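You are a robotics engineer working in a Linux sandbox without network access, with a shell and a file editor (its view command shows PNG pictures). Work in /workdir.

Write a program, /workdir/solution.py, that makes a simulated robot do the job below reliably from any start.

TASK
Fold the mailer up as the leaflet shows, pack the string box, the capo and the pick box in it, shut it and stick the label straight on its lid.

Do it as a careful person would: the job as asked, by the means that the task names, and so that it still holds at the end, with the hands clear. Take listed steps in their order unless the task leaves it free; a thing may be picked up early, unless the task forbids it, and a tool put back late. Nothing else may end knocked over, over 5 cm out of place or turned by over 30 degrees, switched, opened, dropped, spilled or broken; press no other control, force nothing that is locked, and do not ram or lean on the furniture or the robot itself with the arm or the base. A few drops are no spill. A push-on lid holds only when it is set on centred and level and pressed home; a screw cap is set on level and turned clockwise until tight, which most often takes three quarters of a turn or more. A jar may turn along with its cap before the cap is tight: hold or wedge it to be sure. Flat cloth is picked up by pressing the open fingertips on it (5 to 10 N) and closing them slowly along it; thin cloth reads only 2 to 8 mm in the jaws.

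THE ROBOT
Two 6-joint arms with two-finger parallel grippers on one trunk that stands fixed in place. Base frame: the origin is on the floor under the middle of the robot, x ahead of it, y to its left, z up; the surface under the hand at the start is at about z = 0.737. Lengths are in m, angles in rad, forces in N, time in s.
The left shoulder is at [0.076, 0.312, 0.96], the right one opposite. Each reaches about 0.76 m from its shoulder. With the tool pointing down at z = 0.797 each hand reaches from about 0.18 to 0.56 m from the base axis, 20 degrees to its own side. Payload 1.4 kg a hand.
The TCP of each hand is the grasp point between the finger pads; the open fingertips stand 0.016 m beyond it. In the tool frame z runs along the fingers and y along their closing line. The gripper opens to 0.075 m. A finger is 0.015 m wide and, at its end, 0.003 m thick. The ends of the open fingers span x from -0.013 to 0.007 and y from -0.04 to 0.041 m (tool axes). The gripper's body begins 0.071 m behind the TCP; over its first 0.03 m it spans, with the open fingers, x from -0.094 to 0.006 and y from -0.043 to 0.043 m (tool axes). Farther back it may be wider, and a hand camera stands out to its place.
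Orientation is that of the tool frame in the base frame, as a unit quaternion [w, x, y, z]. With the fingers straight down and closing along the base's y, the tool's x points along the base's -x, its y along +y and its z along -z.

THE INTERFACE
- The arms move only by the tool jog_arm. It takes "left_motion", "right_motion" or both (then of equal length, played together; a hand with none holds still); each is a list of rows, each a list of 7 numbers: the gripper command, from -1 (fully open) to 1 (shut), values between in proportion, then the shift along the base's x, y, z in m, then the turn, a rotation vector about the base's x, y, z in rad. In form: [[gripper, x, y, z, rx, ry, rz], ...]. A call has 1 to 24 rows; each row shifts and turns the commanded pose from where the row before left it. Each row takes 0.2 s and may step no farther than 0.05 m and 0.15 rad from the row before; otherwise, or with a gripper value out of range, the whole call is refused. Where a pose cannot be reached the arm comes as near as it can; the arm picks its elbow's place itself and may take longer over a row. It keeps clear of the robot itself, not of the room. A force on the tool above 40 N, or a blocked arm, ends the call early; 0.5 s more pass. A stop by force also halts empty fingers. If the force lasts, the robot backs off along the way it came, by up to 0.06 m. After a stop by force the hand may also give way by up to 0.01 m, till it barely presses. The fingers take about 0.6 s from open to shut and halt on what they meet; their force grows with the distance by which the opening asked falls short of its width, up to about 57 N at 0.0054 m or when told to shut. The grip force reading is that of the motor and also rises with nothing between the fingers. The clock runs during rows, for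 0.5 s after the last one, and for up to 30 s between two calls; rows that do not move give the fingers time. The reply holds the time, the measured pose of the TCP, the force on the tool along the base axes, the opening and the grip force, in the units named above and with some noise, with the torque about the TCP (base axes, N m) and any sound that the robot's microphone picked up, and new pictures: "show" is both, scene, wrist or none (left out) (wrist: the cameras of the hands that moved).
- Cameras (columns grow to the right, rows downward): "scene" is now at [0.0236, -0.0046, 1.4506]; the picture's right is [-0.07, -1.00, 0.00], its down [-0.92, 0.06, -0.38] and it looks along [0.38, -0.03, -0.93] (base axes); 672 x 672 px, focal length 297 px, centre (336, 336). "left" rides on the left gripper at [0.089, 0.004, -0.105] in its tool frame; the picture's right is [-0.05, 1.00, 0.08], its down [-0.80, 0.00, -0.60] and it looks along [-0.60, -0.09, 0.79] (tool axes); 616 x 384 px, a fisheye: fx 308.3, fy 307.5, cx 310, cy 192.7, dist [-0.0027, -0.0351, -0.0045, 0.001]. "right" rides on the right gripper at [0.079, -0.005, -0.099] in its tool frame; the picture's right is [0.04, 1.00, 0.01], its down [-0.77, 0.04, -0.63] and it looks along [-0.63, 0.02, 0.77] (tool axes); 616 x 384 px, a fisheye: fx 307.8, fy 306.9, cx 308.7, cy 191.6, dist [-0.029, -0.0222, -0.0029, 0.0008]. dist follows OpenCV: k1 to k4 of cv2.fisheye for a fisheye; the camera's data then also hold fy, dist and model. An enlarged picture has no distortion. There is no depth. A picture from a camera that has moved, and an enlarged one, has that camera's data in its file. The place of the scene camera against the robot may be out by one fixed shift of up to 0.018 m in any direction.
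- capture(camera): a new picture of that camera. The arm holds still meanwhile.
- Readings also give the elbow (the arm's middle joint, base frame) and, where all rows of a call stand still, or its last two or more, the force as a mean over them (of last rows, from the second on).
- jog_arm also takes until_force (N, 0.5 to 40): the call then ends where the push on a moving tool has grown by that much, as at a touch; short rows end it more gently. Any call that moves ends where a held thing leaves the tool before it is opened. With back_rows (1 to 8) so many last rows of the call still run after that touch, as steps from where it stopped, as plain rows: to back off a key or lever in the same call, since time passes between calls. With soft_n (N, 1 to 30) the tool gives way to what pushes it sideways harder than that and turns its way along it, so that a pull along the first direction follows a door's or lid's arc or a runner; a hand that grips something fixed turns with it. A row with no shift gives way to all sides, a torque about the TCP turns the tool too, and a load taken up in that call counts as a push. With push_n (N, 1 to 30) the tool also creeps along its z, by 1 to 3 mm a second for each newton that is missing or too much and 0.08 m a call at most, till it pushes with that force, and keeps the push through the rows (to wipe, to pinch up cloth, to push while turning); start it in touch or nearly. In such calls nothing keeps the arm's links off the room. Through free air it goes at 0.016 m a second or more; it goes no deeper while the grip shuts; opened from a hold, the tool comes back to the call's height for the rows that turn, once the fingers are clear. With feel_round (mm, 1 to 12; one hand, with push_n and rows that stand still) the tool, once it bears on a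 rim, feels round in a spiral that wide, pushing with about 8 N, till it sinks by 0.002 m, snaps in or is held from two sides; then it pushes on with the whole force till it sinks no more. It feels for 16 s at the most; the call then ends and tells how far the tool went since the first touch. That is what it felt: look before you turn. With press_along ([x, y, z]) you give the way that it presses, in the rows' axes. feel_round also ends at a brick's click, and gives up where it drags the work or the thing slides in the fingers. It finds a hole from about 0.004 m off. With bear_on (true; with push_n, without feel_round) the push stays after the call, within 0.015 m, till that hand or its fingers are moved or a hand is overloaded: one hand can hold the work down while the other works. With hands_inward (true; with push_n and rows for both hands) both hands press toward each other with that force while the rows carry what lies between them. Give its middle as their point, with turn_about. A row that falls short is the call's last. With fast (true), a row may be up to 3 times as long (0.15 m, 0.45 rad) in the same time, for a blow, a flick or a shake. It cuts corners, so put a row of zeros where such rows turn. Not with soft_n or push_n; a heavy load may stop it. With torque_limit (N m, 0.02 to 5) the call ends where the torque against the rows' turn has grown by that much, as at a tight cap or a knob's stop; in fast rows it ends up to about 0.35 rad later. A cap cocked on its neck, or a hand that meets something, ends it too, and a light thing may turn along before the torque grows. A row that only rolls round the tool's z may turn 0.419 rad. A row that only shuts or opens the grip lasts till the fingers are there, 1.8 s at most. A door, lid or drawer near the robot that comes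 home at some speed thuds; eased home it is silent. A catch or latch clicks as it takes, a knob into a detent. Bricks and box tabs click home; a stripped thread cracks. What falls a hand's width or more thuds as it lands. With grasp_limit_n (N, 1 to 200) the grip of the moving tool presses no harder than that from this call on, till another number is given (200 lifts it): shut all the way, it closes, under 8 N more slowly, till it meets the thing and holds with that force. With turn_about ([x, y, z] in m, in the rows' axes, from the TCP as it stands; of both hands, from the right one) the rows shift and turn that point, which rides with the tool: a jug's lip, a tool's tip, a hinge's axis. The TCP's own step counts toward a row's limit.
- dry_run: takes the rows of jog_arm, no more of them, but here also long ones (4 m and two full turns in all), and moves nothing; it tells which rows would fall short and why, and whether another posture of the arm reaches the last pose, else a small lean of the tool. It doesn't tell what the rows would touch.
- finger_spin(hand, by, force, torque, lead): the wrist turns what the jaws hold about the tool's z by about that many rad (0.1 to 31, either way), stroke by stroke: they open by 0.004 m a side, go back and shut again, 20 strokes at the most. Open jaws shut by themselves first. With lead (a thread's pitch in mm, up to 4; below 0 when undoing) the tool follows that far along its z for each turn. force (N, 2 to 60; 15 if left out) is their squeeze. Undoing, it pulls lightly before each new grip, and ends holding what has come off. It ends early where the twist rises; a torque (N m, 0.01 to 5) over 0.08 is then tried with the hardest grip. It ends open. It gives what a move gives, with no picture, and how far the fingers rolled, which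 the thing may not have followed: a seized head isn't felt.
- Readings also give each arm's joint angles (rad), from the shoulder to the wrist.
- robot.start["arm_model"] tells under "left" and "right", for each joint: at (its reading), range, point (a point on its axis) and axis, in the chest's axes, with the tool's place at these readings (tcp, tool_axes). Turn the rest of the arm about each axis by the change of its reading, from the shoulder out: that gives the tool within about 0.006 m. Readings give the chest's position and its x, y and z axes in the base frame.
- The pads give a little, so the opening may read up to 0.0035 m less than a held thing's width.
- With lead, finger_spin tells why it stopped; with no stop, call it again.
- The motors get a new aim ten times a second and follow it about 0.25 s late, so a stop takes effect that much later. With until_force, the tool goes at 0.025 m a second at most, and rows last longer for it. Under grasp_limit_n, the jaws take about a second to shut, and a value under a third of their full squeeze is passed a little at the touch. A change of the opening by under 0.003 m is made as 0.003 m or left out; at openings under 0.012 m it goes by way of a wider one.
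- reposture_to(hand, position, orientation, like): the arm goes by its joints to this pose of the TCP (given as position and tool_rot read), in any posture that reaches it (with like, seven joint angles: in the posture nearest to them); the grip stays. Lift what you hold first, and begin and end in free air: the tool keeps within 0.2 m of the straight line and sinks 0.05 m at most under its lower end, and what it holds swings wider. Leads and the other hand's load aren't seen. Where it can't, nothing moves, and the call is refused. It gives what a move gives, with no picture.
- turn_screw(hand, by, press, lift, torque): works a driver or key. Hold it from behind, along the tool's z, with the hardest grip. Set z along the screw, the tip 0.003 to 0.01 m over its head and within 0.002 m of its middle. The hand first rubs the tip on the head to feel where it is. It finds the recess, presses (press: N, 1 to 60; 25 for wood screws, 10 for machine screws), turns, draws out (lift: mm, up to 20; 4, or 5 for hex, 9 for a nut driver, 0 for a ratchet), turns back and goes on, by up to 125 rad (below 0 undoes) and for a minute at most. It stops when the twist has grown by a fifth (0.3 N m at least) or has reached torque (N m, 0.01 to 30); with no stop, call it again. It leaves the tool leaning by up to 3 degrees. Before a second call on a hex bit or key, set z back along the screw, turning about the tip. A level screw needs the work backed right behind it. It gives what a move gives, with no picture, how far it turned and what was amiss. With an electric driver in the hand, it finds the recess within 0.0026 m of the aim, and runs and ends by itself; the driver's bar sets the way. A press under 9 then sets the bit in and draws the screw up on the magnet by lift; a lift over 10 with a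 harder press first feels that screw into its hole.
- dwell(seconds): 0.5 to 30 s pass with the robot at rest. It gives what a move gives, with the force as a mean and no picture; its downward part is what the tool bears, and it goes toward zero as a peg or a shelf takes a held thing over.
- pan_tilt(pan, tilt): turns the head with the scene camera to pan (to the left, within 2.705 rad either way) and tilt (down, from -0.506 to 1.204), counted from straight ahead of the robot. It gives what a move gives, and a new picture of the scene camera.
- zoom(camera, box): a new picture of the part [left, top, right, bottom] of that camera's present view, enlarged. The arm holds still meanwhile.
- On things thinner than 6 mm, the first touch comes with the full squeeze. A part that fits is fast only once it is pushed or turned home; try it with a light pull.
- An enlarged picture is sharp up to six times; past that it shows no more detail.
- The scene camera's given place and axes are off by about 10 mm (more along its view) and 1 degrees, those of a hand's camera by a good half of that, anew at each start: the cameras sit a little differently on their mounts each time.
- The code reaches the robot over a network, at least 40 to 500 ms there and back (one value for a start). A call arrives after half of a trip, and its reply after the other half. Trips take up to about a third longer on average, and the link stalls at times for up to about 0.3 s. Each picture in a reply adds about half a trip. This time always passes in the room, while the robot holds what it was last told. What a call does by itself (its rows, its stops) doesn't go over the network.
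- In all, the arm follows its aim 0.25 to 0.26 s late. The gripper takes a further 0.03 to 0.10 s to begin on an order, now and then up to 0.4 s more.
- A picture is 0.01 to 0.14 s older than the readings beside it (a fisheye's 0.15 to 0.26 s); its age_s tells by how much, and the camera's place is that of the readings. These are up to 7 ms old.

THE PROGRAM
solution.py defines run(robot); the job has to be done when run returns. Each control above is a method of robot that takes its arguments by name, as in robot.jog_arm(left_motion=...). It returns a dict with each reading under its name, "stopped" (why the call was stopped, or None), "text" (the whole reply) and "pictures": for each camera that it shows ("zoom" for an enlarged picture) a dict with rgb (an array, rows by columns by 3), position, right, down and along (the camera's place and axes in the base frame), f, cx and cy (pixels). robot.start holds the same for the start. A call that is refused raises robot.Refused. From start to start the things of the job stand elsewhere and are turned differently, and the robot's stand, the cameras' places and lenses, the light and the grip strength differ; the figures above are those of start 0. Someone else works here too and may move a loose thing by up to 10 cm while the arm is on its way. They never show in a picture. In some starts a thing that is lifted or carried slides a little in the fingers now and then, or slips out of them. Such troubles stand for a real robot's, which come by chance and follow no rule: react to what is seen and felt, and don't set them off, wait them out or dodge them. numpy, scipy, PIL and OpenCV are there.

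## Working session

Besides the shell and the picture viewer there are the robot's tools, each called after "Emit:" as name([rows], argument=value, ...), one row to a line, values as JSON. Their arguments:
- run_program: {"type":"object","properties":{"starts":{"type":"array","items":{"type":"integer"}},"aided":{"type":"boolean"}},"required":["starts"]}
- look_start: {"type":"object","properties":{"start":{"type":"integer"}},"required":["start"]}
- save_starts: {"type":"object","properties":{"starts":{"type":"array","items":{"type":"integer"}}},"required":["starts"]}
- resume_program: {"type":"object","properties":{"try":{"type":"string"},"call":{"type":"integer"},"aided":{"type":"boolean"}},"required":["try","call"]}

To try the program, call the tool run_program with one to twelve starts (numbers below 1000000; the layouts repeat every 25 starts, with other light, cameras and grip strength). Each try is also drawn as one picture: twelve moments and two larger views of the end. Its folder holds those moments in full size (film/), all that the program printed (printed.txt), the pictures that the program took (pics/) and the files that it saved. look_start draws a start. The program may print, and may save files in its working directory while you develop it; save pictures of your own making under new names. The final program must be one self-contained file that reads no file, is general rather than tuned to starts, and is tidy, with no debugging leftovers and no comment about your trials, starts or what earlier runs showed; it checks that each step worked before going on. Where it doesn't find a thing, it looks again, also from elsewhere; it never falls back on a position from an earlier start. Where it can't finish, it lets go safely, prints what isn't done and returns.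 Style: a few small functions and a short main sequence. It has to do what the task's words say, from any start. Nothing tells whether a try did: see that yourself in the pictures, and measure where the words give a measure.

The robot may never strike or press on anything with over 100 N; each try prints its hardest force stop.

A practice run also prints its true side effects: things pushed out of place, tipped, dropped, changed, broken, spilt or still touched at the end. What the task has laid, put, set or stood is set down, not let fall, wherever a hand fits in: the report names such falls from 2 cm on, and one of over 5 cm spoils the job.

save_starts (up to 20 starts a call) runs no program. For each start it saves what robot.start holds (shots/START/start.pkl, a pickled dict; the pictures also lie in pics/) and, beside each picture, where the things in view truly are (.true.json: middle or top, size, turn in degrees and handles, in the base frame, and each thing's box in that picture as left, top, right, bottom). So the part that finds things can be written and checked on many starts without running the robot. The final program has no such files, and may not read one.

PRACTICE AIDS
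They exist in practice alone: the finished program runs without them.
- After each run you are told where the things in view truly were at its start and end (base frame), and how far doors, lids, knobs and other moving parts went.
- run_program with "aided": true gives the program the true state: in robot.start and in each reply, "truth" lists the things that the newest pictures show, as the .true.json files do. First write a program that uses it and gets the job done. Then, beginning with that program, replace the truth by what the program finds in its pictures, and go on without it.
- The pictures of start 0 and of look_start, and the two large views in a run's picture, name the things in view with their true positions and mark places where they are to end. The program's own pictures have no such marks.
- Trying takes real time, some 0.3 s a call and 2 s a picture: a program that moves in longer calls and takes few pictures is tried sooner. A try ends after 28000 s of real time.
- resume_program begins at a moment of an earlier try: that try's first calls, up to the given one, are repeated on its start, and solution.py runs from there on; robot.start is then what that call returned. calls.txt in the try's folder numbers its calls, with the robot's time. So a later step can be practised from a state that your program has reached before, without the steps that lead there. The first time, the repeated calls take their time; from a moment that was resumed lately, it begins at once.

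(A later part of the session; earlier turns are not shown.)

```bash
cd /workdir && cat src/c_arm.py src/d_world.py
```

```text
# ---------------------------------------------------------------- arms and cameras

JOINTS = [0, 1, 3, 4, 5, 6]
TIP = A([-0.002, 0.0, 0.016])          # between the fingertips, from the TCP in tool axes
STIFFNESS = A([70, 70, 70, 11, 11, 11])    # of the joints, N m per rad
SAG = rad([0, 0.05, 0.08, 0.55, 0.5, 0])   # how far the joints give, per N m
# Balls that cover a hand: x, y, z from the fingertips and radius (mm). The first two are the fingertips.
FINGER_BALLS = [(x, s * y, z, r) for x, y, z, r in (
    (0, 1, -4, 4), (1, 3, -17, 5), (-13, 3, -18, 5), (-1, 6, -34, 8), (-17, 6, -34, 7), (-31, 6, -36, 7),
    (-5, 10, -57, 12), (-28, 10, -57, 12), (-51, 10, -59, 12)) for s in (1, -1)]
HAND_BALLS = A(FINGER_BALLS + [(x, y, -94, 22) for x in (-11, -42, -73) for y in (-27, 27)] + [
    (-42, 0, -135, 34), (-42, 0, -180, 34), (91, 0, -130, 26), (40, 0, -138, 10)]) / 1000
BALL_SPREAD = np.sign(HAND_BALLS[:, 1]) * np.r_[np.full(len(FINGER_BALLS), 0.5), np.full(10, 0.22)]
RADII = np.r_[HAND_BALLS[:, 3], np.full(9, 0.038), 0.045, 0.045]


class Arm:
    """Kinematics of one arm, for one pose or many. Its poses are those of the point between the fingertips."""

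    UPRIGHT = A([0, 0, 0, 0, np.pi / 2, 0])

    def __init__(self, start, hand):
        m, chest = start["arm_model"][hand], A(start["chest position"])
        self.at, self.range = A(m["at"])[JOINTS], A(m["range"])[JOINTS]
        self.points, self.axes = A(m["point"])[JOINTS] + chest, unit(A(m["axis"])[JOINTS])
        self.R = Rotation.from_matrix(A(m["tool_axes"]).T).as_matrix()
        self.p = A(m["tcp"]) + chest + self.R @ TIP
        self.p, self.R, self.points, self.axes = self.forward(self.UPRIGHT)
        self.at = self.UPRIGHT
        self.points[4, 0] -= 0.026      # to the middle of that joint's motor

    def forward(self, q):
        """Tip, tool axes, and a point and the axis of every joint."""
        turns = rot(self.axes * (q - self.at)[..., None])
        R, t, points, axes = np.eye(3) + 0 * turns[..., 0, :, :], np.zeros(3), [], []
        for j, (c, a) in enumerate(zip(self.points, self.axes)):
            points.append(R @ c + t)
            axes.append(R @ a)
            R = R @ turns[..., j, :, :]
            t = points[-1] - R @ c
        return R @ self.p + t, R @ self.R, np.stack(points, -2), np.stack(axes, -2)

    def inverse(self, p, R):
        """Joint angles for a pose, whether or not the joints can turn that far."""
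        base, shoulder, elbow, pitch = self.points[:4]
        centre = A([*self.points[5, :2], self.points[4, 2]])
        x, y, z = np.moveaxis(p - R @ (self.p - centre) - base, -1, 0)
        swing = np.arctan2(y, x)
        M = rot(-swing[..., None] * UP) @ R
        dip = np.arctan2(M[..., 0, 2], M[..., 2, 2]) % (2 * np.pi)
        upper, fore, wrist, foot = (complex(d[2], d[0]) for d in (elbow - shoulder, pitch - elbow, centre - pitch, shoulder - base))
        span = z + 1j * np.hypot(x, y) - foot - wrist * np.exp(1j * dip)
        bend = np.arccos(np.clip((np.abs(span) ** 2 - abs(upper) ** 2 - abs(fore) ** 2) / (2 * abs(upper * fore)), -1, 1))
        bend = np.where(bend > 0.15, bend - np.angle(fore / upper), 0)
        lift = np.angle(span / (upper + fore * np.exp(1j * bend)))
        turns = [swing, lift, bend, dip - lift - bend, -np.arcsin(np.clip(M[..., 1, 2], -1, 1)), np.arctan2(M[..., 1, 0], M[..., 1, 1])]
        return self.UPRIGHT + np.stack(turns, -1) * np.sign(self.axes.sum(1))

    def slack(self, q):
        """How far the joints are from the ends of their ranges."""
        return np.minimum(q - self.range[:, 0], self.range[:, 1] - q).min(-1)

    def balls(self, q, gap):
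        """Centres of the balls that cover the hand and the arm."""
        p, R, points, _ = self.forward(q)
        hand = HAND_BALLS[:, :3] + np.multiply.outer(gap, BALL_SPREAD)[..., None] * [0, 1, 0]
        links = [np.linspace(points[..., j, :], points[..., j + 1, :], n, axis=-2)[..., 1:, :] for j, n in ((1, 5), (2, 7))]
        return np.concatenate([p[..., None, :] + hand @ np.swapaxes(R, -1, -2), *links, points[..., 4:5, :]], -2)

    def give(self, q, force):
        """How much farther the joints must be sent for the fingertips to press with this force."""
        p, _, points, axes = self.forward(q)
        return (np.cross(axes, p[..., None, :] - points) * force[..., None, :]).sum(-1) / STIFFNESS

    def sag(self, q):
        """How far the arm's own weight bends each joint."""
        p, R, points, axes = self.forward(q)
        centres = np.r_[(points[1:5] + points[2:6]) / 2, [p + R @ [-0.04, 0, -0.115]]]
        weights = np.outer([1.47, 0.98, 0.46, 0.4, 0.75], -9.81 * UP)
        return SAG * [axes[j] @ np.cross(centres - points[j], weights)[max(j - 1, 0):].sum(0) for j in range(6)]


def distance_apart(way, others):
    """The least distance between one arm's balls along a way and the other arm's along each of several ways.
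    Ways of equal length are gone together, otherwise the shorter one first."""
    use, m, n = np.r_[0, 1, 12, 13, 16:len(RADII)], len(way), others.shape[1]
    steps = np.arange(m if m == n else m + n - 1)
    a = way[..., use, :].astype(np.float32)[np.clip(steps - (n - 1) * (n < m), 0, m - 1)]
    b = others[..., use, :].astype(np.float32)[:, np.clip(steps - (m - 1) * (m < n), 0, n - 1)]
    square = (b ** 2).sum(-1)[..., None] + (a ** 2).sum(-1)[..., None, :] - b @ (2 * a.swapaxes(-1, -2))
    return (np.sqrt(np.abs(square)) - np.add.outer(RADII[use], RADII[use]).astype(np.float32)).min((1, 2, 3, 4))


class Camera:
    """A picture with its lens and its place."""

    def __init__(self, picture):
        self.rgb = picture["rgb"]
        self.p = A(picture["position"], float)
        self.R = Rotation.from_matrix(A([picture[k] for k in ("right", "down", "along")]).T).as_matrix()
        self.f = A([picture["f"], picture.get("fy", picture["f"])])
        self.centre = A([picture["cx"], picture["cy"]]) - 0.5
        self.lens = [*picture["dist"][::-1], 1] if picture.get("dist") is not None else None

    def project(self, X):
        d = (X - self.p) @ self.R
        if self.lens is None:
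            return self.centre + self.f * d[..., :2] / np.maximum(d[..., 2:], 1e-3)
        r = np.linalg.norm(d[..., :2], axis=-1, keepdims=True) + 1e-12
        angle = np.minimum(np.arctan2(r, d[..., 2:]), 1.4)
        return self.centre + self.f * d[..., :2] / r * angle * np.polyval(self.lens, angle ** 2)

    def ray(self, uv):
        xy = (A(uv, float) - self.centre) / self.f
        if self.lens is None:
            return unit(np.concatenate([xy, np.ones_like(xy[..., :1])], -1)) @ self.R.T
        angle = r = np.linalg.norm(xy, axis=-1, keepdims=True) + 1e-12
        for _ in range(8):
            angle = r / np.polyval(self.lens, angle ** 2)
        return np.concatenate([xy / r * np.sin(angle), np.cos(angle)], -1) @ self.R.T

    def on_level(self, uv, z):
        """Where the rays of these pixels meet the height z."""
        d = self.ray(uv)
        return self.p + d * (z - self.p[2]) / d[..., 2:]

    def sees(self, uv, border=4):
        inside = ((uv > border) & (uv < A(self.rgb.shape[1::-1]) - 1 - border)).all(-1)
        return inside if self.lens is None else inside & (np.linalg.norm((uv - self.centre) / self.f, axis=-1) < 0.93)


def sample(image, uv):
    return map_coordinates(image, [uv[..., 1], uv[..., 0]], order=1, mode="nearest")


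def brownness(rgb):
    smooth = cv2.GaussianBlur(rgb.astype(np.float32), (0, 0), 0.7) + 8
    return np.log(smooth[..., 0] / smooth[..., 2])


def whiteness(rgb):
    return np.log(cv2.GaussianBlur(rgb.astype(np.float32), (0, 0), 0.5).min(2) + 8)


def flutes(rgb):
    """The small dark spots that the card's flutes show on its cut faces."""
    light = np.log(cv2.GaussianBlur(rgb.astype(np.float32).mean(2), (0, 0), 0.7) + 8)
    return cv2.GaussianBlur(cv2.morphologyEx(light, cv2.MORPH_BLACKHAT, disc(7)), (0, 0), 1.5)


def disc(width):
    return cv2.getStructuringElement(cv2.MORPH_ELLIPSE, (int(width) | 1,) * 2)
# ---------------------------------------------------------------- what the pictures tell

def hand_blocks(gap):
    """Corners of the convex blocks that make up a hand, from the point between the fingertips (m)."""
    def block(*slices):
        return A([(x, y, z) for z, xs, ys in slices for x in xs for y in ys]) / 1000
    g = gap * 500
    return [block((0, (-6, 7), (s * g, s * (g + 2.5))), (-20, (-21, 7), (s * g, s * (g + 6))),
                  (-72, (-80, 7), (s * g, s * (g + 26))), (-87, (-90, 7), (s * g, s * (g + 26)))) for s in (1, -1)] + [
        block((-85, (-93, 9), (-max(45, g + 28), max(45, g + 28))), (-112, (-93, 9), (-45, 45))),
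        block((-112, (-75, -9), (-33, 33)), (-215, (-75, -9), (-33, 33))),
        block((-140, (-12, -10), (-7, 7)), (-152, (-12, -10), (-7, 7)), (-120, (85, 87), (-7, 7)), (-135, (95, 97), (-7, 7))),
        block((-108, (70, 112), (-22, 22)), (-152, (70, 112), (-22, 22)))]


HAND_CORNERS, CORNER_SPREAD = (np.concatenate(hand_blocks(gap))[np.r_[8:16, 24:64]] for gap in (0, 0.075))
CORNER_SPREAD = (CORNER_SPREAD - HAND_CORNERS) / 0.075
WIDE = 16, 10, 6, 4, 2.5, 2         # how far an edge is sought in each round of a fit, in pixels


class Outline(NamedTuple):
    """Edge samples in a picture: number, pixel, outward normal, offset from the card's middle plane, and whether a cut face shows."""
    k: np.ndarray
    uv: np.ndarray
    n: np.ndarray
    lift: np.ndarray
    cut: np.ndarray


class World:
    """A running estimate, with its covariance, of the arms' and cameras' errors and of the mailer's state."""

    OFFSET = {"left": slice(0, 6), "right": slice(6, 12)}           # joint offsets
    PLAY = {"left": slice(12, 18), "right": slice(18, 24)}          # the joints' play in the newest picture
    MOUNT = {"left": slice(24, 30), "right": slice(30, 36), "scene": slice(36, 42)}
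    BOX = slice(42, 48)                                             # x, y, z, two tilts, yaw
    PLACE = [42, 43, 47]                                            # x, y, yaw
    STAND = {"left": slice(48, 54), "right": slice(54, 60)}         # shift and turn of a whole arm
    FOLDS = slice(60, 60 + len(CREASES))
    HOME = {"left": A([0.4, 0.28, 0.8]), "right": A([0.4, -0.28, 0.8])}     # where the readings are truest

    def __init__(self, arms):
        self.arms, self.locked = arms, []       # the creases that cannot move any more
        joints, mount, stand = rad([0.5, 0.5, 0.5, 2, 2, 2.2]), [0.004, 0.004, 0.008] + [0.007] * 3, [0.0025] * 3 + [0.005, 0.005, 0]
        spread = np.r_[joints, joints, np.zeros(12), mount, mount, 0.012, 0.012, 0.018, [0.015] * 3, np.zeros(6), stand, stand, np.zeros(len(CREASES))]
        self.x, ties = np.zeros(len(spread)), np.eye(len(spread))
        for hand, arm in arms.items():
            q = arm.inverse(self.HOME[hand], DOWN)
            p, _, points, axes = arm.forward(q)
            lever = np.cross(axes, points - p).T
            ties[self.STAND[hand], self.OFFSET[hand]][:3] = lever
            self.x[self.STAND[hand]] = [*(lever @ arm.sag(q)), -0.0035 * SIDE[hand], -0.011, 0]
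        self.P = ties * (spread ** 2 + 1e-12) @ ties.T

    def reset(self, index, value, spread):
        self.x[index] = value
        self.P[index, :] = self.P[:, index] = 0
        k = np.arange(len(self.x))[index]
        self.P[k, k] = np.square(spread) + 1e-12

    def loosen(self, shift=0.004, turn=2.0):
        """Allow for the mailer having slid on the table."""
        self.P[self.PLACE, self.PLACE] += A([shift, shift, rad(turn)]) ** 2

    def expect(self, spread, **degrees):
        for name, angle in degrees.items():
            self.reset(self.FOLDS.start + CREASES.index(name), rad(angle), rad(spread))

    def angle(self, name):
        return float(np.degrees(self.x[self.FOLDS][CREASES.index(name)]))

    def box(self, x=None):
        b = (self.x if x is None else x)[self.BOX]
        return rot([0, 0, b[5]]) @ rot([b[3], b[4], 0]), b[:3].copy()

    def place(self):
        return self.x[self.PLACE]

    def panels(self, x=None):
        return fold((self.x if x is None else x)[self.FOLDS], *self.box(x))

    def card(self, without=(), **degrees):
        """Points all over the mailer, as it is and on the way to these crease angles."""
        now = self.x[self.FOLDS]
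        later = [rad(degrees[name]) if name in degrees else angle for name, angle in zip(CREASES, now)]
        return np.concatenate([PANEL_POINTS[name] @ R.T + t for angles in np.linspace(now, later, 6 if degrees else 1)
                               for name, (R, t) in fold(angles, *self.box()).items() if name not in without])

    def true_pose(self, hand, q, p, R, x=None, bend=None):
        """Where something that rides on a hand truly is, given where the readings put it."""
        x = self.x if x is None else x
        arm = self.arms[hand]
        p0, R0 = arm.forward(q)[:2]
        p1, R1 = arm.forward(q + x[self.OFFSET[hand]] + x[self.PLAY[hand]] + (arm.sag(q) if bend is None else bend))[:2]
        home, shift, turn = self.HOME[hand], x[self.STAND[hand]][:3], rot(x[self.STAND[hand]][3:])
        return home + shift + turn @ (p1 + R1 @ R0.T @ (p - p0) - home), turn @ R1 @ R0.T @ R

    def joints_for(self, hand, p, R, force):
        """The joint commands that bring the fingertips to true poses and make them press, but for the arm's weight."""
        home, shift, turn = self.HOME[hand], self.x[self.STAND[hand]][:3], rot(self.x[self.STAND[hand]][3:])
        q = self.arms[hand].inverse(home + (p - home - shift) @ turn, turn.T @ R)
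        return q + self.arms[hand].give(q, force) - self.x[self.OFFSET[hand]]

    def aim(self, view, x=None):
        """Put a picture's camera where it truly was."""
        x = self.x if x is None else x
        p, R = view.told
        if view.name in HANDS:
            p, R = self.true_pose(view.name, view.q[view.name], p, R, x, view.bend)
        mount = x[self.MOUNT[view.name]]
        view.p, view.R = p + R @ mount[:3], R @ rot(mount[3:])
        return view

    def update(self, measure, active, weigh):
        """One step of an iterated Kalman filter; self.prior holds the belief before the measurement."""
        x0, P0 = self.prior
        miss = measure(self.x)
        J = np.zeros((len(miss), len(x0)))
        for k in active:
            J[:, k] = (measure(self.x + 1e-5 * (np.arange(len(x0)) == k)) - miss) / 1e-5
        step = np.zeros(len(x0))
        for _ in range(5):
            Jw = J.T * weigh(miss + J @ step)
            P = np.linalg.solve(np.eye(len(x0)) + P0 @ Jw @ J, P0)
            step = x0 - self.x - P @ Jw @ (miss + J @ (x0 - self.x))
        self.x, self.P = self.x + step, (P + P.T) / 2
        return miss + J @ step

    def free(self, *slices):
        """The numbers in these parts of the state that are not known exactly."""
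        k = np.concatenate([np.arange(len(self.x))[s] for s in slices])
        return k[np.diag(self.prior[1])[k] > 1e-10]

    def edges(self, x=None):
        """Points, directions and outward normals of the edge samples, and their panels' normals."""
        moves = list(self.panels(x).values())
        R, t = A([m[0] for m in moves])[EDGE_PANEL], A([m[1] for m in moves])[EDGE_PANEL]
        way = np.einsum("nij,nj->ni", R, EDGE_WAY)
        return np.einsum("nij,nj->ni", R, EDGE_POINT) + t, way, np.cross(way, R[:, :, 2]), R[:, :, 2]

    def card_along(self, origin, X):
        """For the rays from origin through X: how far along (X is at 1) they first meet a panel."""
        best = np.full(len(X), np.inf)
        for name, (R, t) in self.panels().items():
            o, d = (origin - t) @ R, (X - origin) @ R
            s = (CARD / 2000 - o[2]) / np.where(np.abs(d[:, 2]) < 1e-9, 1e-9, d[:, 2])
            hit, poly = (o[:2] + s[:, None] * d[:, :2]) * 1000, A(PANELS[name][3], float)
            a, b = poly[None], np.roll(poly, -1, 0)[None]
            u, v = hit[:, :1], hit[:, 1:]
            crossed = ((a[..., 1] > v) != (b[..., 1] > v)) & (
                u < a[..., 0] + (v - a[..., 1]) * (b[..., 0] - a[..., 0]) / (b[..., 1] - a[..., 1] + 1e-9))
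            best = np.where((crossed.sum(1) % 2 == 1) & (s > 0) & (s < best), s, best)
        return best

    def hand_mask(self, view):
        """The pixels of a picture that the hands and wrists may cover."""
        mask = np.zeros(view.rgb.shape[:2], np.uint8)
        for hand in HANDS:
            points = self.arms[hand].forward(view.q[hand] + self.x[self.OFFSET[hand]])[2] + self.x[self.STAND[hand]][:3]
            p, R = self.true_pose(hand, view.q[hand], *view.tools[hand])
            blocks = [p + b @ R.T for b in hand_blocks(view.gap[hand])[:3 if hand == view.name else None]]
            if hand != view.name:
                cube = A([(x, y, z) for x in (-1, 1) for y in (-1, 1) for z in (-1, 1)]) * 0.036
                blocks += [np.r_[points[j] + cube, points[j + 1] + cube] for j in (2, 3, 4)]
            for b in blocks:
                if (((b - view.p) @ view.R[:, 2]) > 0.005).all():
                    uv = np.clip(view.project(b), -5000, 5000)
                    cv2.fillConvexPoly(mask, cv2.convexHull(uv.astype(np.int32)), 1)
        return cv2.dilate(mask, np.ones((7, 7), np.uint8))

    def outline_in(self, view):
        """The mailer's edge samples that a picture shows: those against the room and the cut faces that look at the camera."""
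        X, way, out, normal = self.edges()
        uv = self.aim(view).project(X)
        along = unit(view.project(X + way * 1e-3) - uv + 1e-9)
        n = np.c_[along[:, 1], -along[:, 0]]
        n *= np.sign(((view.project(X + out * 1e-3) - uv) * n).sum(1) + 1e-9)[:, None]
        sight, reach = unit(view.p - X), np.linalg.norm(view.p - X, axis=1)
        facing, end_on = (normal * sight).sum(1), (out * sight).sum(1)
        cut = ~EDGE_CREASE & (end_on > 0.55) & (X[:, 2] > self.box()[1][2] + 0.007)
        lift = np.where(end_on > 0, -1 * EDGE_CREASE, 1) * np.sign(facing) * CARD / 2000
        if view.hands is None:
            view.hands = self.hand_mask(view)
        k = np.flatnonzero(view.sees(uv) & (sample(view.hands, uv) == 0))
        beyond = view.p + view.ray(uv[k] + n[k] * 0.003 * view.f[0] / reach[k, None])
        k = k[cut[k] | (np.abs(facing[k]) > 0.12) & (self.card_along(view.p, beyond) == np.inf)]
        k = k[(1 - self.card_along(view.p, X[k] - out[k] * 1e-3 * ~cut[k, None])) * reach[k] < 0.004]
        return Outline(k, view.project(X[k] + normal[k] * lift[k, None]), n[k], lift[k, None], cut[k])

    def see(self, view, reaches=WIDE[1:], turn=0.0):
        """Fit the mailer's outline to a picture; tells whether most of it was found."""
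        own = [self.MOUNT[view.name]]
        if view.name in HANDS:
            self.reset(self.PLAY[view.name], 0, rad([0.15, 0.08, 0.08, 0.2, 0.15, 0.3]))
            own += [self.OFFSET[view.name], self.STAND[view.name], self.PLAY[view.name]]
        self.prior = self.x.copy(), self.P.copy()
        active = self.free(*own, self.BOX, self.FOLDS)
        self.x[own[0]][3:] += turn
        for reach in reaches:
            k, uv, n, lift, cut = self.outline_in(view)
            s = np.arange(-reach, reach + 0.1, 0.25)
            strength = view.edge_strength(uv + n * s[:, None, None], n, cut)
            best = strength.argmax(0)
            found = (strength.max(0) > 0.1) & (best > 0) & (best < len(s) - 1)
            target = uv + n * (s[best] - 0.2 * ~cut)[:, None]

            def measure(x):
                X, _, _, normal = self.edges(x)
                return ((self.aim(view, x).project(X[k] + normal[k] * lift) - target) * n).sum(1)[found]
            miss = self.update(measure, active, lambda r: 0.5 / (1 + (r / (reach / 3)) ** 2) ** 2)
        found[found] = np.abs(miss) < 1.3
        view.marks, view.share = (uv, found), found.sum() / max(len(k), 40)
        if view.share < 0.55:
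            self.x, self.P = self.prior
        self.aim(view)
        return view.share >= 0.55

    def sketch(self, view):
        """The mailer's faces, creases and cut edges as a picture would show them, at half its size."""
        canvas, shapes = np.zeros(view.clues.shape, np.uint8), [SIDES[name] @ R.T + t for name, (R, t) in self.panels().items()]
        eye = self.aim(view).p
        for name, shape in sorted(zip(PANELS, shapes), key=lambda s: (3 * s[1][..., 2] - np.linalg.norm(s[1] - eye, axis=-1)).mean()):
            lines, bent, slots = np.int32(view.project(shape) * 8 - 3.5), SIDE_BENT[name], 4 * len(SLOTS) * (name == "floor")
            cv2.fillPoly(canvas, [lines[slots:, 0].copy()], (255, 0, 0), cv2.LINE_AA, 4)
            cv2.polylines(canvas, list(lines[bent]), False, (160, 255, 0), 1, cv2.LINE_AA, 4)
            cv2.polylines(canvas, list(lines[~bent]), False, (160, 0, 255), 1, cv2.LINE_AA, 4)
        return canvas

    def search(self, view, changes, price=0.0):
        """Make that one of these changes to the state by which the mailer best fits a picture; each has its price."""
        if view.hands is None:
            view.hands = self.hand_mask(self.aim(view))
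        clues, start, scores = view.clues * (view.hands[::2, ::2, None] == 0), self.x.copy(), []
        for change in changes:
            self.x = start + change
            scores.append(np.vdot(self.sketch(view).astype(np.float32), clues) / 255)
        self.x = start + changes[(A(scores) - price).argmax()]

    def nudge(self, view, ways, scales):
        """Search along each of these ways through the state in turn, in ever finer steps."""
        for scale, way in product(scales, ways):
            steps = np.arange(-4, 5) * scale
            self.search(view, np.outer(steps, way), 0.5 * np.abs(steps))

    def bending(self, **degrees):
        """The change of the state that bends these creases by so much."""
        return np.r_[np.zeros(self.FOLDS.start), rad([degrees.get(name, 0) for name in CREASES])]

    def search_folds(self, view, choices):
        """Of the angles to choose from for each crease, take those that best fit a picture."""
        bends = A(list(product(*choices.values()))) - [self.angle(name) for name in choices]
        self.search(view, [self.bending(**dict(zip(choices, bend))) for bend in bends], 0.2 * np.abs(bends).sum(1))

    def find(self, view, *searches):
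        """Find the mailer near its place and its raised panels near their angles. Each search holds angles to choose from as well."""
        slides = np.eye(len(self.x))[self.PLACE] * [[0.001], [0.001], [0.005]]
        self.nudge(view, slides, (16, 8, 4, 2, 1))
        for choices in searches:
            self.search_folds(view, choices)
        lying = [name for name, (R, t) in self.panels().items() if (PANEL_POINTS[name] @ R[2] + t[2]).max() < self.box()[1][2] + 0.007]
        loose = [name for name in CREASES if name not in lying + self.locked]
        bends = [self.bending(**{name: 1}) for name in loose] + [
            self.bending(**{a: 1, b: -1.4}) for a, b in (("back", "lid"), ("outerL", "topL"), ("outerR", "topR")) if a in loose]
        self.nudge(view, [*bends, *slides / 2], (5, 2, 1))
        self.reset(self.FOLDS, self.x[self.FOLDS], rad(1.5) * np.isin(CREASES, loose))
        self.loosen()
        return self.see(view, WIDE[3:])

    def see_fingertips(self, views):
        """Tie a hand's camera to its open fingertips, from those pictures that show them against the card."""
        view = views[-1]
        p, R = view.tools[view.name]
        tips = A([p + R @ [0.0065, s * (view.gap[view.name] / 2 + 0.002), 0] for s in (-1, 1)])

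        def predict(x):
            mount = x[self.MOUNT[view.name]]
            view.p, view.R = view.told[0] + view.told[1] @ mount[:3], view.told[1] @ rot(mount[3:])
            return view.project(tips)
        found = []
        for uv in predict(self.x):
            window = uv + A([(du, dv) for du in (-22, 0, 22) for dv in (-22, 0, 22)])
            clear = [v for v in views if (self.card_along(self.aim(v).p, v.p + v.ray(window)) < np.inf).all()]
            found.append(np.median([find_fingertip(v.rgb, uv) for v in clear], axis=0) if clear else [np.nan] * 2)
        found = A(found)
        use = ~np.isnan(found)
        self.prior = self.x.copy(), self.P.copy()
        self.update(lambda x: (predict(x) - found)[use], self.free(self.MOUNT[view.name]), lambda r: 2 / (1 + (r / 8) ** 2))
        return use.all()


def find_fingertip(rgb, uv):
    """The top of the dark finger near uv, seen against card."""
    u, v = np.round(uv).astype(int) - 22
    crop = rgb[v:v + 52, u:u + 44].astype(np.float32)
    red = cv2.resize(cv2.GaussianBlur(crop[..., 0] * 1.5 - crop[..., 2], (0, 0), 0.6), None, fx=4, fy=4, interpolation=cv2.INTER_CUBIC)
    dark = red < (np.percentile(red[-40:], 10) + np.median(red[:40])) / 2
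    _, labels, stats, _ = cv2.connectedComponentsWithStats(dark.astype(np.uint8))
    rows, cols = np.nonzero(labels == 1 + stats[1:, cv2.CC_STAT_AREA].argmax())
    return A([u + (cols[rows < rows.min() + 5].mean() + 0.5) / 4 - 0.5, v + rows.min() / 4 - 0.5])


class View(Camera):
    """A picture together with the robot's readings at that moment."""

    def __init__(self, picture, name, readings, arms):
        super().__init__(picture)
        self.name, self.told, self.hands = name, (self.p, self.R), None
        self.q = {h: A(readings[h + "_joint angles"])[JOINTS] for h in HANDS}
        self.gap = {h: readings[h + "_finger_gap"] for h in HANDS}
        self.tools = {h: read_pose(readings, h) for h in HANDS}
        self.bend = arms[name].sag(self.q[name]) if name in HANDS else None

    @cached_property
    def cues(self):
        return brownness(self.rgb), flutes(self.rgb)

    @cached_property
    def clues(self):
        """How much each pixel, at half the picture's size, speaks for or against a face of card, a crease and a cut edge."""
        brown, light = self.cues[0], np.log(cv2.GaussianBlur(self.rgb.astype(np.float32), (0, 0), 0.8) + 20)
        card = np.percentile(brown[::4, ::4], 40) + 0.15 if self.name == "scene" else np.percentile(brown[::4, ::4], 75) - 0.17
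        fine = cv2.GaussianBlur(np.abs(light - cv2.GaussianBlur(light, (0, 0), 2)).sum(2), (0, 0), 1.8) + 1e-3
        fine = np.log(fine / np.median(fine))
        clues = np.stack([np.clip((brown - card) * 6, -0.5, 0.5), np.clip(fine - 0.5, -0.5, 0.7), np.clip(fine - 1.4, -1, 1.6)], -1)
        return cv2.resize(clues, None, fx=0.5, fy=0.5, interpolation=cv2.INTER_AREA)

    def edge_strength(self, uv, n, cut):
        """How much the picture looks like the card's edge at these pixels: dark flutes for a cut face, else a step from brown."""
        brown, dark = self.cues
        return np.where(cut, 2 * sample(dark, uv), sample(brown, uv - n) - sample(brown, uv + n))


def read_pose(readings, hand):
    R = Rotation.from_quat(np.roll(readings[hand + "_tool_rot"], -1)).as_matrix()
    return A(readings[hand + "_position"]) + R @ TIP, R
```

```bash
cd /workdir && cat src/e_rig.py src/f_find.py
```

```text
# ---------------------------------------------------------------- moving

OPEN = 0.075
TRUNK_CORNER = A([0.185, -0.5, 0.868])


class Pose(NamedTuple):
    """A waypoint: the point between the fingertips, the tool's axes, the opening and the force to press with."""
    p: np.ndarray
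    R: np.ndarray
    gap: float = 0.0
    force: np.ndarray = np.zeros(3)

    def toward(self, other, share):
        return Pose(self.p + (other.p - self.p) * share, rot(rotvec(other.R @ self.R.T) * share) @ self.R,
                    other.gap, self.force + (other.force - self.force) * share)

    def moved(self, by=0.0, **changes):
        return self._replace(p=self.p + by, **changes)

    def eased(self, by=0.0, **changes):
        """The pose without its force."""
        return self.moved(by, force=np.zeros(3), **changes)

    def back(self, distance, **changes):
        """The pose drawn back along the fingers."""
        return self.eased(-distance * self.R[:, 2], **changes)

    def carried(self, R, t):
        return Pose(R @ self.p + t, R @ self.R, self.gap, R @ self.force)


class Way(list):
    """Waypoints in named stretches."""

    def __init__(self, **stretches):
        super().__init__(pose for stretch in stretches.values() for pose in stretch)
        vars(self).update(stretches)

    def carried(self, R, t):
        return Way(**{name: [pose.carried(R, t) for pose in stretch] for name, stretch in vars(self).items()})


class Block(NamedTuple):
    middle: np.ndarray
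    axes: np.ndarray
    half: np.ndarray

    def distance(self, points):
        beyond = np.abs((points - self.middle) @ self.axes) - self.half
        return np.linalg.norm(np.maximum(beyond, 0), axis=-1) + np.minimum(beyond.max(-1), 0)


class Rig:
    """The robot, moved by true fingertip poses."""

    sounds = ""

    def __init__(self, robot):
        self.robot, self.now = robot, dict(robot.start)
        self.arms = {h: Arm(self.now, h) for h in HANDS}
        self.world = World(self.arms)
        self.sent = {h: read_pose(self.now, h) for h in HANDS}      # the command, as the readings would give it
        self.goal = {h: Pose(*self.sent[h], OPEN) for h in HANDS}   # where the fingertips are meant to be
        self.obstacles = {"robot": Block(TRUNK_CORNER * UP, np.eye(3), np.abs([*TRUNK_CORNER[:2], 0.035]))}
        self.table = Block(np.zeros(3), np.eye(3), A([2, 2, 2]))    # the space over the table, until its edge is seen
        self.trim = {h: np.zeros(3) for h in HANDS}                 # what is added to make up for friction
        self.exits = {}                                             # the ways by which hands let go of what they hold
        self.doubts = []                                            # places where a thing was not seen past the arms

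    def call(self, control, **arguments):
        self.now.update(getattr(self.robot, control)(**arguments))
        self.sounds += "".join(re.findall(r"heard:.*", self.now["text"]))
        return self.now

    def heard(self, sound):
        """How often this was heard since the last asking."""
        count, self.sounds = self.sounds.count(sound), ""
        return count

    def gap(self, hand):
        return self.now[hand + "_finger_gap"]

    def joints(self, hand):
        return A(self.now[hand + "_joint angles"])[JOINTS]

    def pose(self, hand):
        self.world.reset(self.world.PLAY[hand], 0, 0)
        return self.world.true_pose(hand, self.joints(hand), *read_pose(self.now, hand))

    def command_for(self, hand, pose):
        """The command that brings the fingertips to a true pose and makes them press as wanted."""
        arm, q = self.arms[hand], self.world.joints_for(hand, pose.p, pose.R, pose.force)
        q -= arm.sag(q)
        if arm.slack(q) < -0.03:
            raise Trouble(f"the {hand} hand cannot reach {np.round(pose.p, 3).tolist()}")
        return arm.forward(np.clip(q, arm.range[:, 0] + 0.01, arm.range[:, 1] - 0.01))[:2]

    def interpolate(self, ways, step, turn, last):
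        """Cut the hands' ways into steps that they take together."""
        steps = {h: [] for h in ways}
        for k in range(max(map(len, ways.values()))):
            to = {h: way[min(k, len(way) - 1)] for h, way in ways.items()}
            n = max(max((np.linalg.norm(to[h].p - last[h].p) + 0.002 * np.linalg.norm(to[h].force - last[h].force)) / step,
                        np.linalg.norm(rotvec(to[h].R @ last[h].R.T)) / turn, k == 0 or to[h].gap != last[h].gap) for h in ways)
            for h in ways:
                steps[h] += [last[h].toward(to[h], s) for s in np.linspace(0, 1, int(np.ceil(n - 1e-3)) + 1)[1:]]
            last = to
        return steps

    def rows(self, hand, poses):
        """The rows that take a hand's command through these poses."""
        rows = []
        for pose, (p1, R1) in [(pose, self.command_for(hand, pose.moved(self.trim[hand]))) for pose in poses]:
            p0, R0 = self.sent[hand]
            shift, spin = p1 - R1 @ TIP - (p0 - R0 @ TIP), rotvec(R1 @ R0.T)
            shift, spin = shift / max(1, np.linalg.norm(shift) / 0.0499), spin / max(1, np.linalg.norm(spin) / 0.1499)
            self.sent[hand], self.goal[hand] = (p0 - R0 @ TIP + shift + rot(spin) @ R0 @ TIP, rot(spin) @ R0), pose
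            rows.append([float(n) for n in (1 - 2 * pose.gap / OPEN, *shift, *spin)])
        return rows

    def move(self, ways, step=0.035, turn=0.13, wait=0, **options):
        """Take the hands along their waypoints. A stop takes both hands' commands back to where they are."""
        steps = {h: way + way[-1:] * wait for h, way in self.interpolate(ways, step, turn, self.goal).items()}
        while any(steps.values()):
            self.call("jog_arm", **{h + "_motion": self.rows(h, way[:24]) for h, way in steps.items()}, **options)
            done, stopped = 24, self.now["stopped"]
            if stopped or "out of reach" in self.now["text"]:
                meant = dict(self.goal)
                for h in HANDS:
                    if stopped or h + " hand out of reach" in self.now["text"]:
                        self.sent[h], self.goal[h] = read_pose(self.now, h), Pose(*self.pose(h), meant[h].gap)
                        self.trim[h] = np.zeros(3)
                slip = re.search(r"row (\d+).*left the tool", stopped or "")
                if not slip:
                    raise Trouble("an arm was stopped on its way")
                done = int(slip[1])
                self.move({h: [steps[h][done - 1] if h in steps else meant[h]] for h in HANDS}, step=0.015)
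            steps = {h: way[done:] for h, way in steps.items()}

    def push(self, hand, way, **options):
        """Move a hand that pushes the card, while the hand that holds the card down pushes back."""
        hold = self.goal[OTHER[hand]]
        self.move({hand: way, OTHER[hand]: [hold.moved(force=hold.force * UP - 0.8 * pose.force * LEVEL) for pose in way]}, **options)

    def settle(self, *hands, within=0.0015, most=0.008):
        """Make up for the joints' friction; a hand that presses down keeps its height."""
        for _ in range(4):
            miss = {h: (self.goal[h].p - self.pose(h)[0]) * (LEVEL if self.goal[h].force.any() else 1) for h in hands}
            miss = {h: m for h, m in miss.items() if np.linalg.norm(m) > within}
            if not miss:
                return
            for h in miss:
                self.trim[h] = np.clip(self.trim[h] + miss[h], -most, most)
            self.move({h: [self.goal[h]] for h in miss})

    def track(self, hand, way, stride=0.014, most=0.03):
        """Push card along waypoints, making up for what the hand stays behind, while the other hand holds against it."""
        other, path = OTHER[hand], self.interpolate({hand: way}, stride / 8, 0.035, self.goal)[hand]
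        places, (p0, R0) = A([pose.p for pose in path]), self.pose(other)
        reached, stalls, drift = 0, 0, np.zeros(3)
        while reached < len(path) - 2 and stalls < 4:
            aim = min(reached + 8, len(path) - 1)
            self.push(hand, [path[aim].moved(drift)], step=stride / 1.5)
            p1, R1 = self.pose(other)
            drift = (p1 - p0 + np.cross(rotvec(R1 @ R0.T) * UP, places[aim] - p0) * (self.gap(other) > 0.001)) * LEVEL
            trim = self.trim[hand] + 0.8 * (self.goal[hand].p - self.pose(hand)[0])
            self.trim[hand] = trim / max(1, np.linalg.norm(trim) / most)
            misses = np.linalg.norm(places[reached:aim + 1] + drift - self.pose(hand)[0], axis=1)
            gain = (misses - 1e-4 * np.arange(len(misses))).argmin()
            reached, stalls = reached + gain, 0 if gain else stalls + 1
            self.watch(hand, drift)
        self.world.x[self.world.BOX][:3] += (self.pose(other)[0] - p0) * LEVEL

    def watch(self, hand, drift):
        pass

    def room(self, points):
        return np.min([block.distance(points) for block in self.obstacles.values()], 0)

    def rate(self, hand, options, card, tips=False):
        """Costs and ball centres of a hand's options (dislike, waypoints), leaving the other arm out."""
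        arm, first = self.arms[hand], 0 if tips else 2
        p, R, gap, force = (A([[pose[k] for pose in way] for _, way in options]) for k in range(4))
        q, sent = arm.inverse(p, R), self.world.joints_for(hand, p, R, force)
        slack, centres = np.minimum(arm.slack(q), arm.slack(sent)).min(1), arm.balls(q, gap)
        lowest = (R[:, :, 2] @ HAND_CORNERS.T + gap[..., None] * (R[:, :, 2] @ CORNER_SPREAD.T)).min(2) + p[..., 2]
        support = np.where(force[..., 2] < -1, -self.table.distance(p), 1)
        room = np.min([2 * (lowest - self.at(0, 0, 4)[2]), (self.room(centres) - RADII).min(2), support], (0, 2))
        cost, fit = np.full(len(options), np.inf), (slack > 0.01) & (room > -0.003)
        near = (cKDTree(card).query(centres[fit, :, first:], distance_upper_bound=0.06)[0] - RADII[first:]).min(2)
        cost[fit] = (short(near, 0.008, 0.005) + short(near, 0.035, 0.025) * tips).sum(1)
        cost += A([o[0] for o in options]) + short(room, 0.02, 0.006) + short(slack, 0.2, 0.07)
        return cost, np.stack([centres, arm.balls(sent, gap)], 2)

    def weigh(self, plans, tips=False, least=np.inf):
        """The least cost of the hands' plans (options, card to keep clear of) together, and the ways that have it."""
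        plans, rated, ways = {**plans, **{h: ([(0, [self.goal[h]])], None) for h in HANDS if h not in plans}}, [], None
        for hand, (options, card) in plans.items():
            cost, balls = self.rate(hand, options, [-UP] if card is None else card, tips)
            rated.append((hand, np.zeros(1) if card is None else cost, balls))
            if rated[-1][1].min() >= least:
                return np.inf, None
        (one, cost1, balls1), (two, cost2, balls2) = sorted(rated, key=lambda r: len(r[1]))
        for i in np.argsort(cost1)[:30]:
            for rivals in np.array_split(np.argsort(cost2), 1 + len(cost2) // 100):
                rivals = rivals[cost1[i] + cost2[rivals] < least]
                if not len(rivals):
                    break
                apart = distance_apart(balls1[i], balls2[rivals])
                cost = np.where(apart > -0.003, cost1[i] + cost2[rivals] + short(apart, 0.04, 0.006), np.inf)
                if cost.min() < least:
                    least, ways = cost.min(), {one: plans[one][0][i][1], two: plans[two][0][rivals[cost.argmin()]][1]}
        return (least, ways) if ways else (np.inf, None)

    def best(self, plans, tips=False):
        ways = self.weigh(plans, tips)[1]
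        if not ways:
            raise Trouble("the arms have no room for a move")
        return {h: ways[h] for h in plans}

    def travel(self, targets):
        """Take the hands to these poses through free air."""
        def ways(hand):
            arm, a, b = self.arms[hand], self.goal[hand], targets[hand]
            q0, q1 = arm.inverse(a.p, a.R), arm.inverse(b.p, b.R)
            line = q0 + np.outer(np.interp(range(1, 27), (4, 23), (0, 1)), q1 - q0)
            for lift, aside, fold_in in product((0, 0.07, 0.15, 0.25, 0.4, 0.6), (0, 0.15, 0.35), (0, 0.5, 1)):
                detour = A([-aside, -lift * (1 + fold_in), lift * fold_in * 1.2, 0, 0, 0])
                q = np.clip(line + np.outer(np.interp(range(1, 27), (0, 6, 21, 27), (0, 1, 1, 0)), detour),
                            np.minimum(line, arm.range[:, 0] + 0.15), np.maximum(line, arm.range[:, 1] - 0.15))
                yield 4 * np.abs(detour).sum(), [*map(Pose, *arm.forward(q)[:2], [a.gap] * 12 + [b.gap] * 14), b]
        moving = [h for h in targets if not np.allclose(targets[h].p, self.goal[h].p)]
        if moving:
            self.trim.update({h: np.zeros(3) for h in moving})
            best = self.best({h: (list(ways(h)), self.world.card()) for h in moving}, tips=True)
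            self.move({h: way[2::3] for h, way in best.items()}, step=0.045, turn=0.145)

    def parked(self, hand, swing=0.9):
        """A pose out of the head's sight of the table, turned as near to this far outward as there is room."""
        options = [(3 * abs(angle - swing), [Pose(self.arms[hand].points[0] * LEVEL + turn @ [0.235, 0, 0.95], turn @ DOWN, OPEN)])
                   for angle in np.arange(-0.7, 1.3, 0.1) for turn in [rot(-UP * SIDE[hand] * angle)]]
        return options[self.rate(hand, options, [-UP])[0].argmin()][1][0]

    def park(self, swing=0.9):
        self.travel({h: self.parked(h, swing) for h in HANDS})

    def view(self, name):
        self.call("dwell", seconds=0.5)
        return self.world.aim(View(self.call("capture", camera=name)["pictures"][name], name, self.now, self.arms))

    def close_view(self, centre, half):
        """An enlarged picture of the scene around a point."""
        head = self.head
        head.p, head.R = head.told
        uv, size = head.project(centre), head.f[0] * half / ((centre - head.p) @ head.R[:, 2])
        corner = np.clip(uv - size, 0, A(head.rgb.shape[1::-1]) - 1 - 2 * size).astype(int)
        box = [int(n) for n in (*corner, *(corner + int(2 * size)))]
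        return self.world.aim(View(self.call("zoom", camera="scene", box=box)["pictures"]["zoom"], "scene", self.now, self.arms))

    def turn_head(self, pan, tilt):
        self.head = View(self.call("pan_tilt", pan=pan, tilt=tilt)["pictures"]["scene"], "scene", self.now, self.arms)
        return self.head

    # Places and ways in the mailer's frame (mm, degrees).

    def at(self, u, v, w=0):
        R, t = self.world.box()
        return t + R @ A([u, v, w]) / 1000

    def way(self, u, v, w=0):
        return self.world.box()[0] @ unit([u, v, w])

    def local(self, p):
        R, t = self.world.box()
        return (p - t) @ R * 1000

# ---------------------------------------------------------------- finding things

TABLE = 0.74        # the table's height, to within 0.015 m
LABEL_HEIGHT = 0.0744
# The things to pack: size, and weights of log red, green and blue whose least sum marks the colour.
ITEMS = {"string box": ((0.086, 0.043, 0.020), [(1, -1, 0), (0.6, 0, -0.6)]),
         "pick box": ((0.055, 0.038, 0.020), [(-1, 1, 0), (0, 1, -1)]),
         "capo": ((0.070, 0.040, 0.022), [(-1, 0, 1), (0, -1, 1)])}
NAME_FIELD = A([0.885, 0.455])      # the share of their length and width that the white field on top takes up


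def rectangle(length, width, n=8):
    """Points along a rectangle's sides and their outward normals."""
    s = (np.arange(n) + 0.5) / n - 0.5
    rows = A([(length * (a / 2 + b * t), width * (b / 2 + a * t), 0, a, b, 0) for a, b in ((1, 0), (0, 1), (-1, 0), (0, -1)) for t in s])
    return rows[:, :3], rows[:, 3:]


def search_outline(view, image, outline, near, within, yaws, step=0.005):
    """Score, place and yaw where a level outline, within (x, y) of a point, best matches steps down in an image."""
    grid = np.stack(np.meshgrid(np.arange(-0.1, 1.2, step), np.arange(-0.9, 1.1, step), near[2:], indexing="ij"), -1)[:, :, 0]
    uv = view.project(grid)
    slope = np.stack(np.gradient(cv2.GaussianBlur(sample(image, uv), (0, 0), 1.2)), -1) * view.sees(uv)[..., None]
    slope = (slope / (np.linalg.norm(slope, axis=-1, keepdims=True) + 0.03)).astype(np.float32)
    allowed = (np.abs(grid - near)[..., :2] < within).all(-1)
    n, found = int(np.linalg.norm(outline[0], axis=1).max() / step) + 1, []
    for yaw in yaws:
        points, normals = (a @ rot(UP * yaw).T[:, :2] for a in outline)
        kernel = np.zeros((2 * n + 1, 2 * n + 1, 2), np.float32)
        np.add.at(kernel, tuple((np.round(points / step).astype(int) + n).T), -normals / len(points))
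        score = sum(cv2.filter2D(slope[..., k], -1, kernel[..., k]) for k in (0, 1)) * allowed
        found.append((score.max(), grid.reshape(-1, 3)[score.argmax()], yaw))
    return max(found, key=lambda f: f[0])


def find_rectangles(view, image, size, centre, far):
    """The level rectangles of about this size, around centre and at its height, that are bright in an image; the plainest first."""
    step = max(far / 400, size[1] / 100)
    grid = centre + np.stack(np.meshgrid(*[np.arange(-far, far, step)] * 2, 0), -1)[:, :, 0]
    uv, found = view.project(grid), []
    plan = np.where(view.sees(uv), sample(image, uv), image.min())
    for level in np.arange(np.percentile(image, 20), plan.max(), 0.03):
        for outline in cv2.findContours((plan > level).astype(np.uint8), cv2.RETR_LIST, cv2.CHAIN_APPROX_SIMPLE)[0]:
            if not 0.7 < -cv2.contourArea(outline, True) * step ** 2 / np.prod(size) < 1.5:
                continue
            corner = outline.min((0, 1)) - 1
            solid = cv2.fillPoly(np.zeros(np.ptp(outline, (0, 1))[::-1] + 3, np.uint8), [outline - corner], 1)
            solid = np.argwhere(cv2.morphologyEx(solid, cv2.MORPH_OPEN, disc(size[1] / 4 / step)).T) + corner
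            (x, y), (a, b), yaw = cv2.minAreaRect(solid if len(solid) else corner[None])
            sides = A([max(a, b), min(a, b), 0]) * step
            if np.abs(sides[:2] / size - 1).max() < 0.17 and len(solid) > 0.9 * (a + 0.5) * (b + 0.5):
                found.append(Block(grid[0, 0] + [x * step, y * step, 0], rot(UP * rad((yaw + 90 * (a >= b)) % 180 - 90)), sides / 2))
    groups = {tuple(k for k, b in enumerate(found) if np.linalg.norm(b.middle - a.middle) < size[1] / 2) for a in found}
    return [found[group[len(group) // 2]] for group in sorted(groups, key=len, reverse=True) if len(group) > 2]


def find_label(view, centre, far):
    return next(iter(find_rectangles(view, whiteness(view.rgb), (0.09, 0.06), centre + UP * LABEL_HEIGHT, far)), None)


def find_item(name, view, centre, far):
    """Find a box by the white field on its top and the colour of its rim."""
    (*size, height), weights = ITEMS[name]
    colour, found = (np.log(view.rgb + 8.0) @ A(weights).T).min(2), [(0, None)]
    fields = find_rectangles(view, whiteness(view.rgb), size * NAME_FIELD, centre + UP * (height + 0.004), far)
    for (middle, axes, half), side in product(fields, (1, -1)):
        half = A([*half[:2] / NAME_FIELD, height / 2])
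        middle = middle + axes @ (half * [0, 0.3 * side, -1])
        rim, out = (a @ axes.T for a in rectangle(*2 * half[:2] - 0.004))
        rim += middle - np.outer(np.sign(((view.p - middle - rim) * out).sum(1)), UP * half[2])
        tints = sample(colour, view.project(rim))
        if np.percentile(tints, 75) > 0.2:
            found.append((tints.mean(), Block(middle, axes, half)))
    return max(found, key=lambda f: f[0])[1]


def locate(rig, name, near):
    """Find a thing with the head's camera: first near a place, then all over the table, with the arms here and there."""
    find, table = find_label if name == "label" else partial(find_item, name), rig.at(0, 0) * UP
    spots = sorted(([0.52, y, 0] for y in (0.65, 0.35, 0.05, -0.25, -0.55)), key=lambda spot: abs(spot[1] - near[1]))
    for swing, count in ((0.9, 2), (-0.4, 5), (0.9, 5), (0.3, 5)):
        rig.park(swing)
        for centre in A([near * LEVEL] + spots[:count]) + table:
            found = find(rig.close_view(centre, 0.25), centre, 0.27)
            if found:
                return found
    raise Trouble(f"the {name} is not to be seen")


def find_border(view, image, length, near, within, yaws):
    """The space beyond the line across the table, near a point, at which an image steps up."""
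    line = np.outer(np.linspace(-0.5, 0.5, 41), [0, length, 0])
    _, middle, yaw = search_outline(view, image, (line, 0 * line + [-1, 0, 0]), near, within, yaws)
    return Block(middle + rot(UP * yaw) @ [0.5, 0, 0], rot(UP * yaw), A([0.5, length, 0.3]))


def note_label(rig, label):
    rig.obstacles["label"] = label
    rig.obstacles["feeder"] = Block(label.middle + label.axes @ [0.038, 0, -0.037], label.axes, A([0.06, 0.061, 0.037]))
    free = max(0.24, (label.middle - TRUNK_CORNER) @ label.axes[:, 1])
    rig.obstacles["room"] = Block(label.middle - label.axes @ [0, free + 0.5, 0], label.axes, A([1, 0.5, 0.23]))


def survey(rig):
    """Find what stands on the table, and its front edge."""
    things, middle = rig.obstacles, rig.at(0, 0)
    note_label(rig, locate(rig, "label", middle + [0.09, -0.31, 0]))
    near = middle + [0.05, 0.33, 0]
    for name in ITEMS:
        things[name] = locate(rig, name, near)
        near = things[name].middle * LEVEL + middle * UP
    view, row = rig.close_view(near, 0.25), things["pick box"].middle - things["string box"].middle
    trays = [tray for tray in find_rectangles(view, brownness(view.rgb), (0.28, 0.17), near + UP * 0.005, 0.25) if tray.distance(near) < 0.02]
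    tray = trays[0] if trays else Block(near, frame(UP, x=row), A([0.15, 0.095, 0]))
    things["tray"] = tray._replace(half=tray.half + UP * 0.005)
    view, ahead = rig.close_view(middle + [0.1, 0, 0], 0.5), things["label"].axes[:, 0]
    yaws = np.arcsin(ahead[1]) + rad(np.arange(-6, 7, 1.5))
    rig.table = find_border(view, -brownness(view.rgb), 0.8, middle - [0.17, 0, 0], (0.11, 0.01), yaws)
    things["leaflet"] = find_border(view, whiteness(view.rgb), 0.36, rig.table.middle, (0.04, 0.08), yaws)


def find_blank(rig):
    """Lay the cut pattern on the blank in the head's pictures."""
    world, cut = rig.world, ~EDGE_CREASE & ~EDGE_SLIT & (EDGE_PANEL > 0)
    outline = EDGE_POINT[cut], np.cross(EDGE_WAY[cut], UP)
    rig.park(0.3)
    for swing in (0.9, 0.9, 0.3):
        view = rig.turn_head(0, 1.15)
        _, middle, yaw = search_outline(view, brownness(view.rgb), outline, A([0.47, 0, TABLE]), (0.28, 0.45), rad(np.arange(-270, 90, 3)))
        world.reset(world.BOX, [*middle, 0, 0, yaw], [0.03, 0.03, 0.012, 0, 0, 0.06])
        rig.obstacles.setdefault("room", Block(A([0, min(middle[1], 0) - 0.97, TABLE]), np.eye(3), A([1, 0.5, 0.3])))
        rig.park(swing)
        if world.see(rig.close_view(rig.at(0, 60), 0.29), WIDE):
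            return
    raise Trouble("the flat mailer is not to be seen")


def calibrate(rig, hand):
    """Show the blank to a hand's camera from many sides, to learn where that hand truly is."""
    world, arm, poses = rig.world, rig.arms[hand], []
    for (u, v), (tilt, R) in product(((-50, 0), (50, 0), (0, 60), (0, 130)), LEANS):
        sight = R @ [-0.089, 0, 0.121]
        if tilt < 50 and sight[2] < -0.09:
            poses.append(Pose(rig.at(u, v) + sight * 0.09 / sight[2], R, OPEN))
    cost, balls = rig.rate(hand, [(0, [pose]) for pose in poses], world.card())
    poses = [pose for pose, c, room in zip(poses, cost, rig.room(balls) - RADII) if c < 0.5 and room.min() > 0.05]
    joints = A([arm.inverse(pose.p, pose.R) for pose in poses]) * [1.5, 1, 1, 1, 1.5, 0.7]
    visited, views = [np.linalg.norm(joints - joints.mean(0), axis=1).argmin()], []
    while len(views) < 8 and len(visited) < 14:
        rig.travel({hand: poses[visited[-1]], OTHER[hand]: rig.parked(OTHER[hand])})
        view = rig.view(hand)
        if world.see(view, WIDE, world.search_turn(view)):
            views.append(view)
        apart = np.linalg.norm(joints[:, None] - joints[visited], axis=2)
        visited.append((apart.min(1) - 0.25 * apart[:, -1]).argmax())
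    return len(views) > 5 and world.see_fingertips(views)


def get_bearings(rig):
    """Find everything and learn the errors of the arms and cameras, over again if the blank does not stay where it was."""
    for _ in range(3):
        rig.world = World(rig.arms)
        find_blank(rig)
        survey(rig)
        if all(calibrate(rig, hand) for hand in HANDS):
            rig.park()
            if rig.world.see(rig.close_view(rig.at(0, 60), 0.29)):
                rig.world.reset(slice(None), rig.world.x, 0)
                return survey(rig)
    raise Trouble("the cameras do not agree on where the blank lies")


def look(rig, *searches):
    """Find the mailer again with the head's camera. Each search holds, for some creases, the angles to choose from."""
    world = rig.world
    worked = (world.x[world.FOLDS] > rad(25)) | (A(CREASES) == "lid") & (world.angle("back") > 25)
    world.reset(world.FOLDS, world.x[world.FOLDS], rad(1.5) * worked)
    before = world.x.copy(), world.P.copy()
    for far, turn in ((0.024, 7.5), (0.12, 30)):
        view = rig.close_view(rig.at(0, 50, 30), 0.25 + far)
        world.expect(30, **{name: np.mean(angles) for choices in searches for name, angles in choices.items()})
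        world.search_box(view, far, turn)
        for choices in searches:
            world.search_folds(view, choices)
        if world.see(view):
            return
        world.x, world.P = (a.copy() for a in before)
    raise Trouble("the mailer is not to be made out")
```

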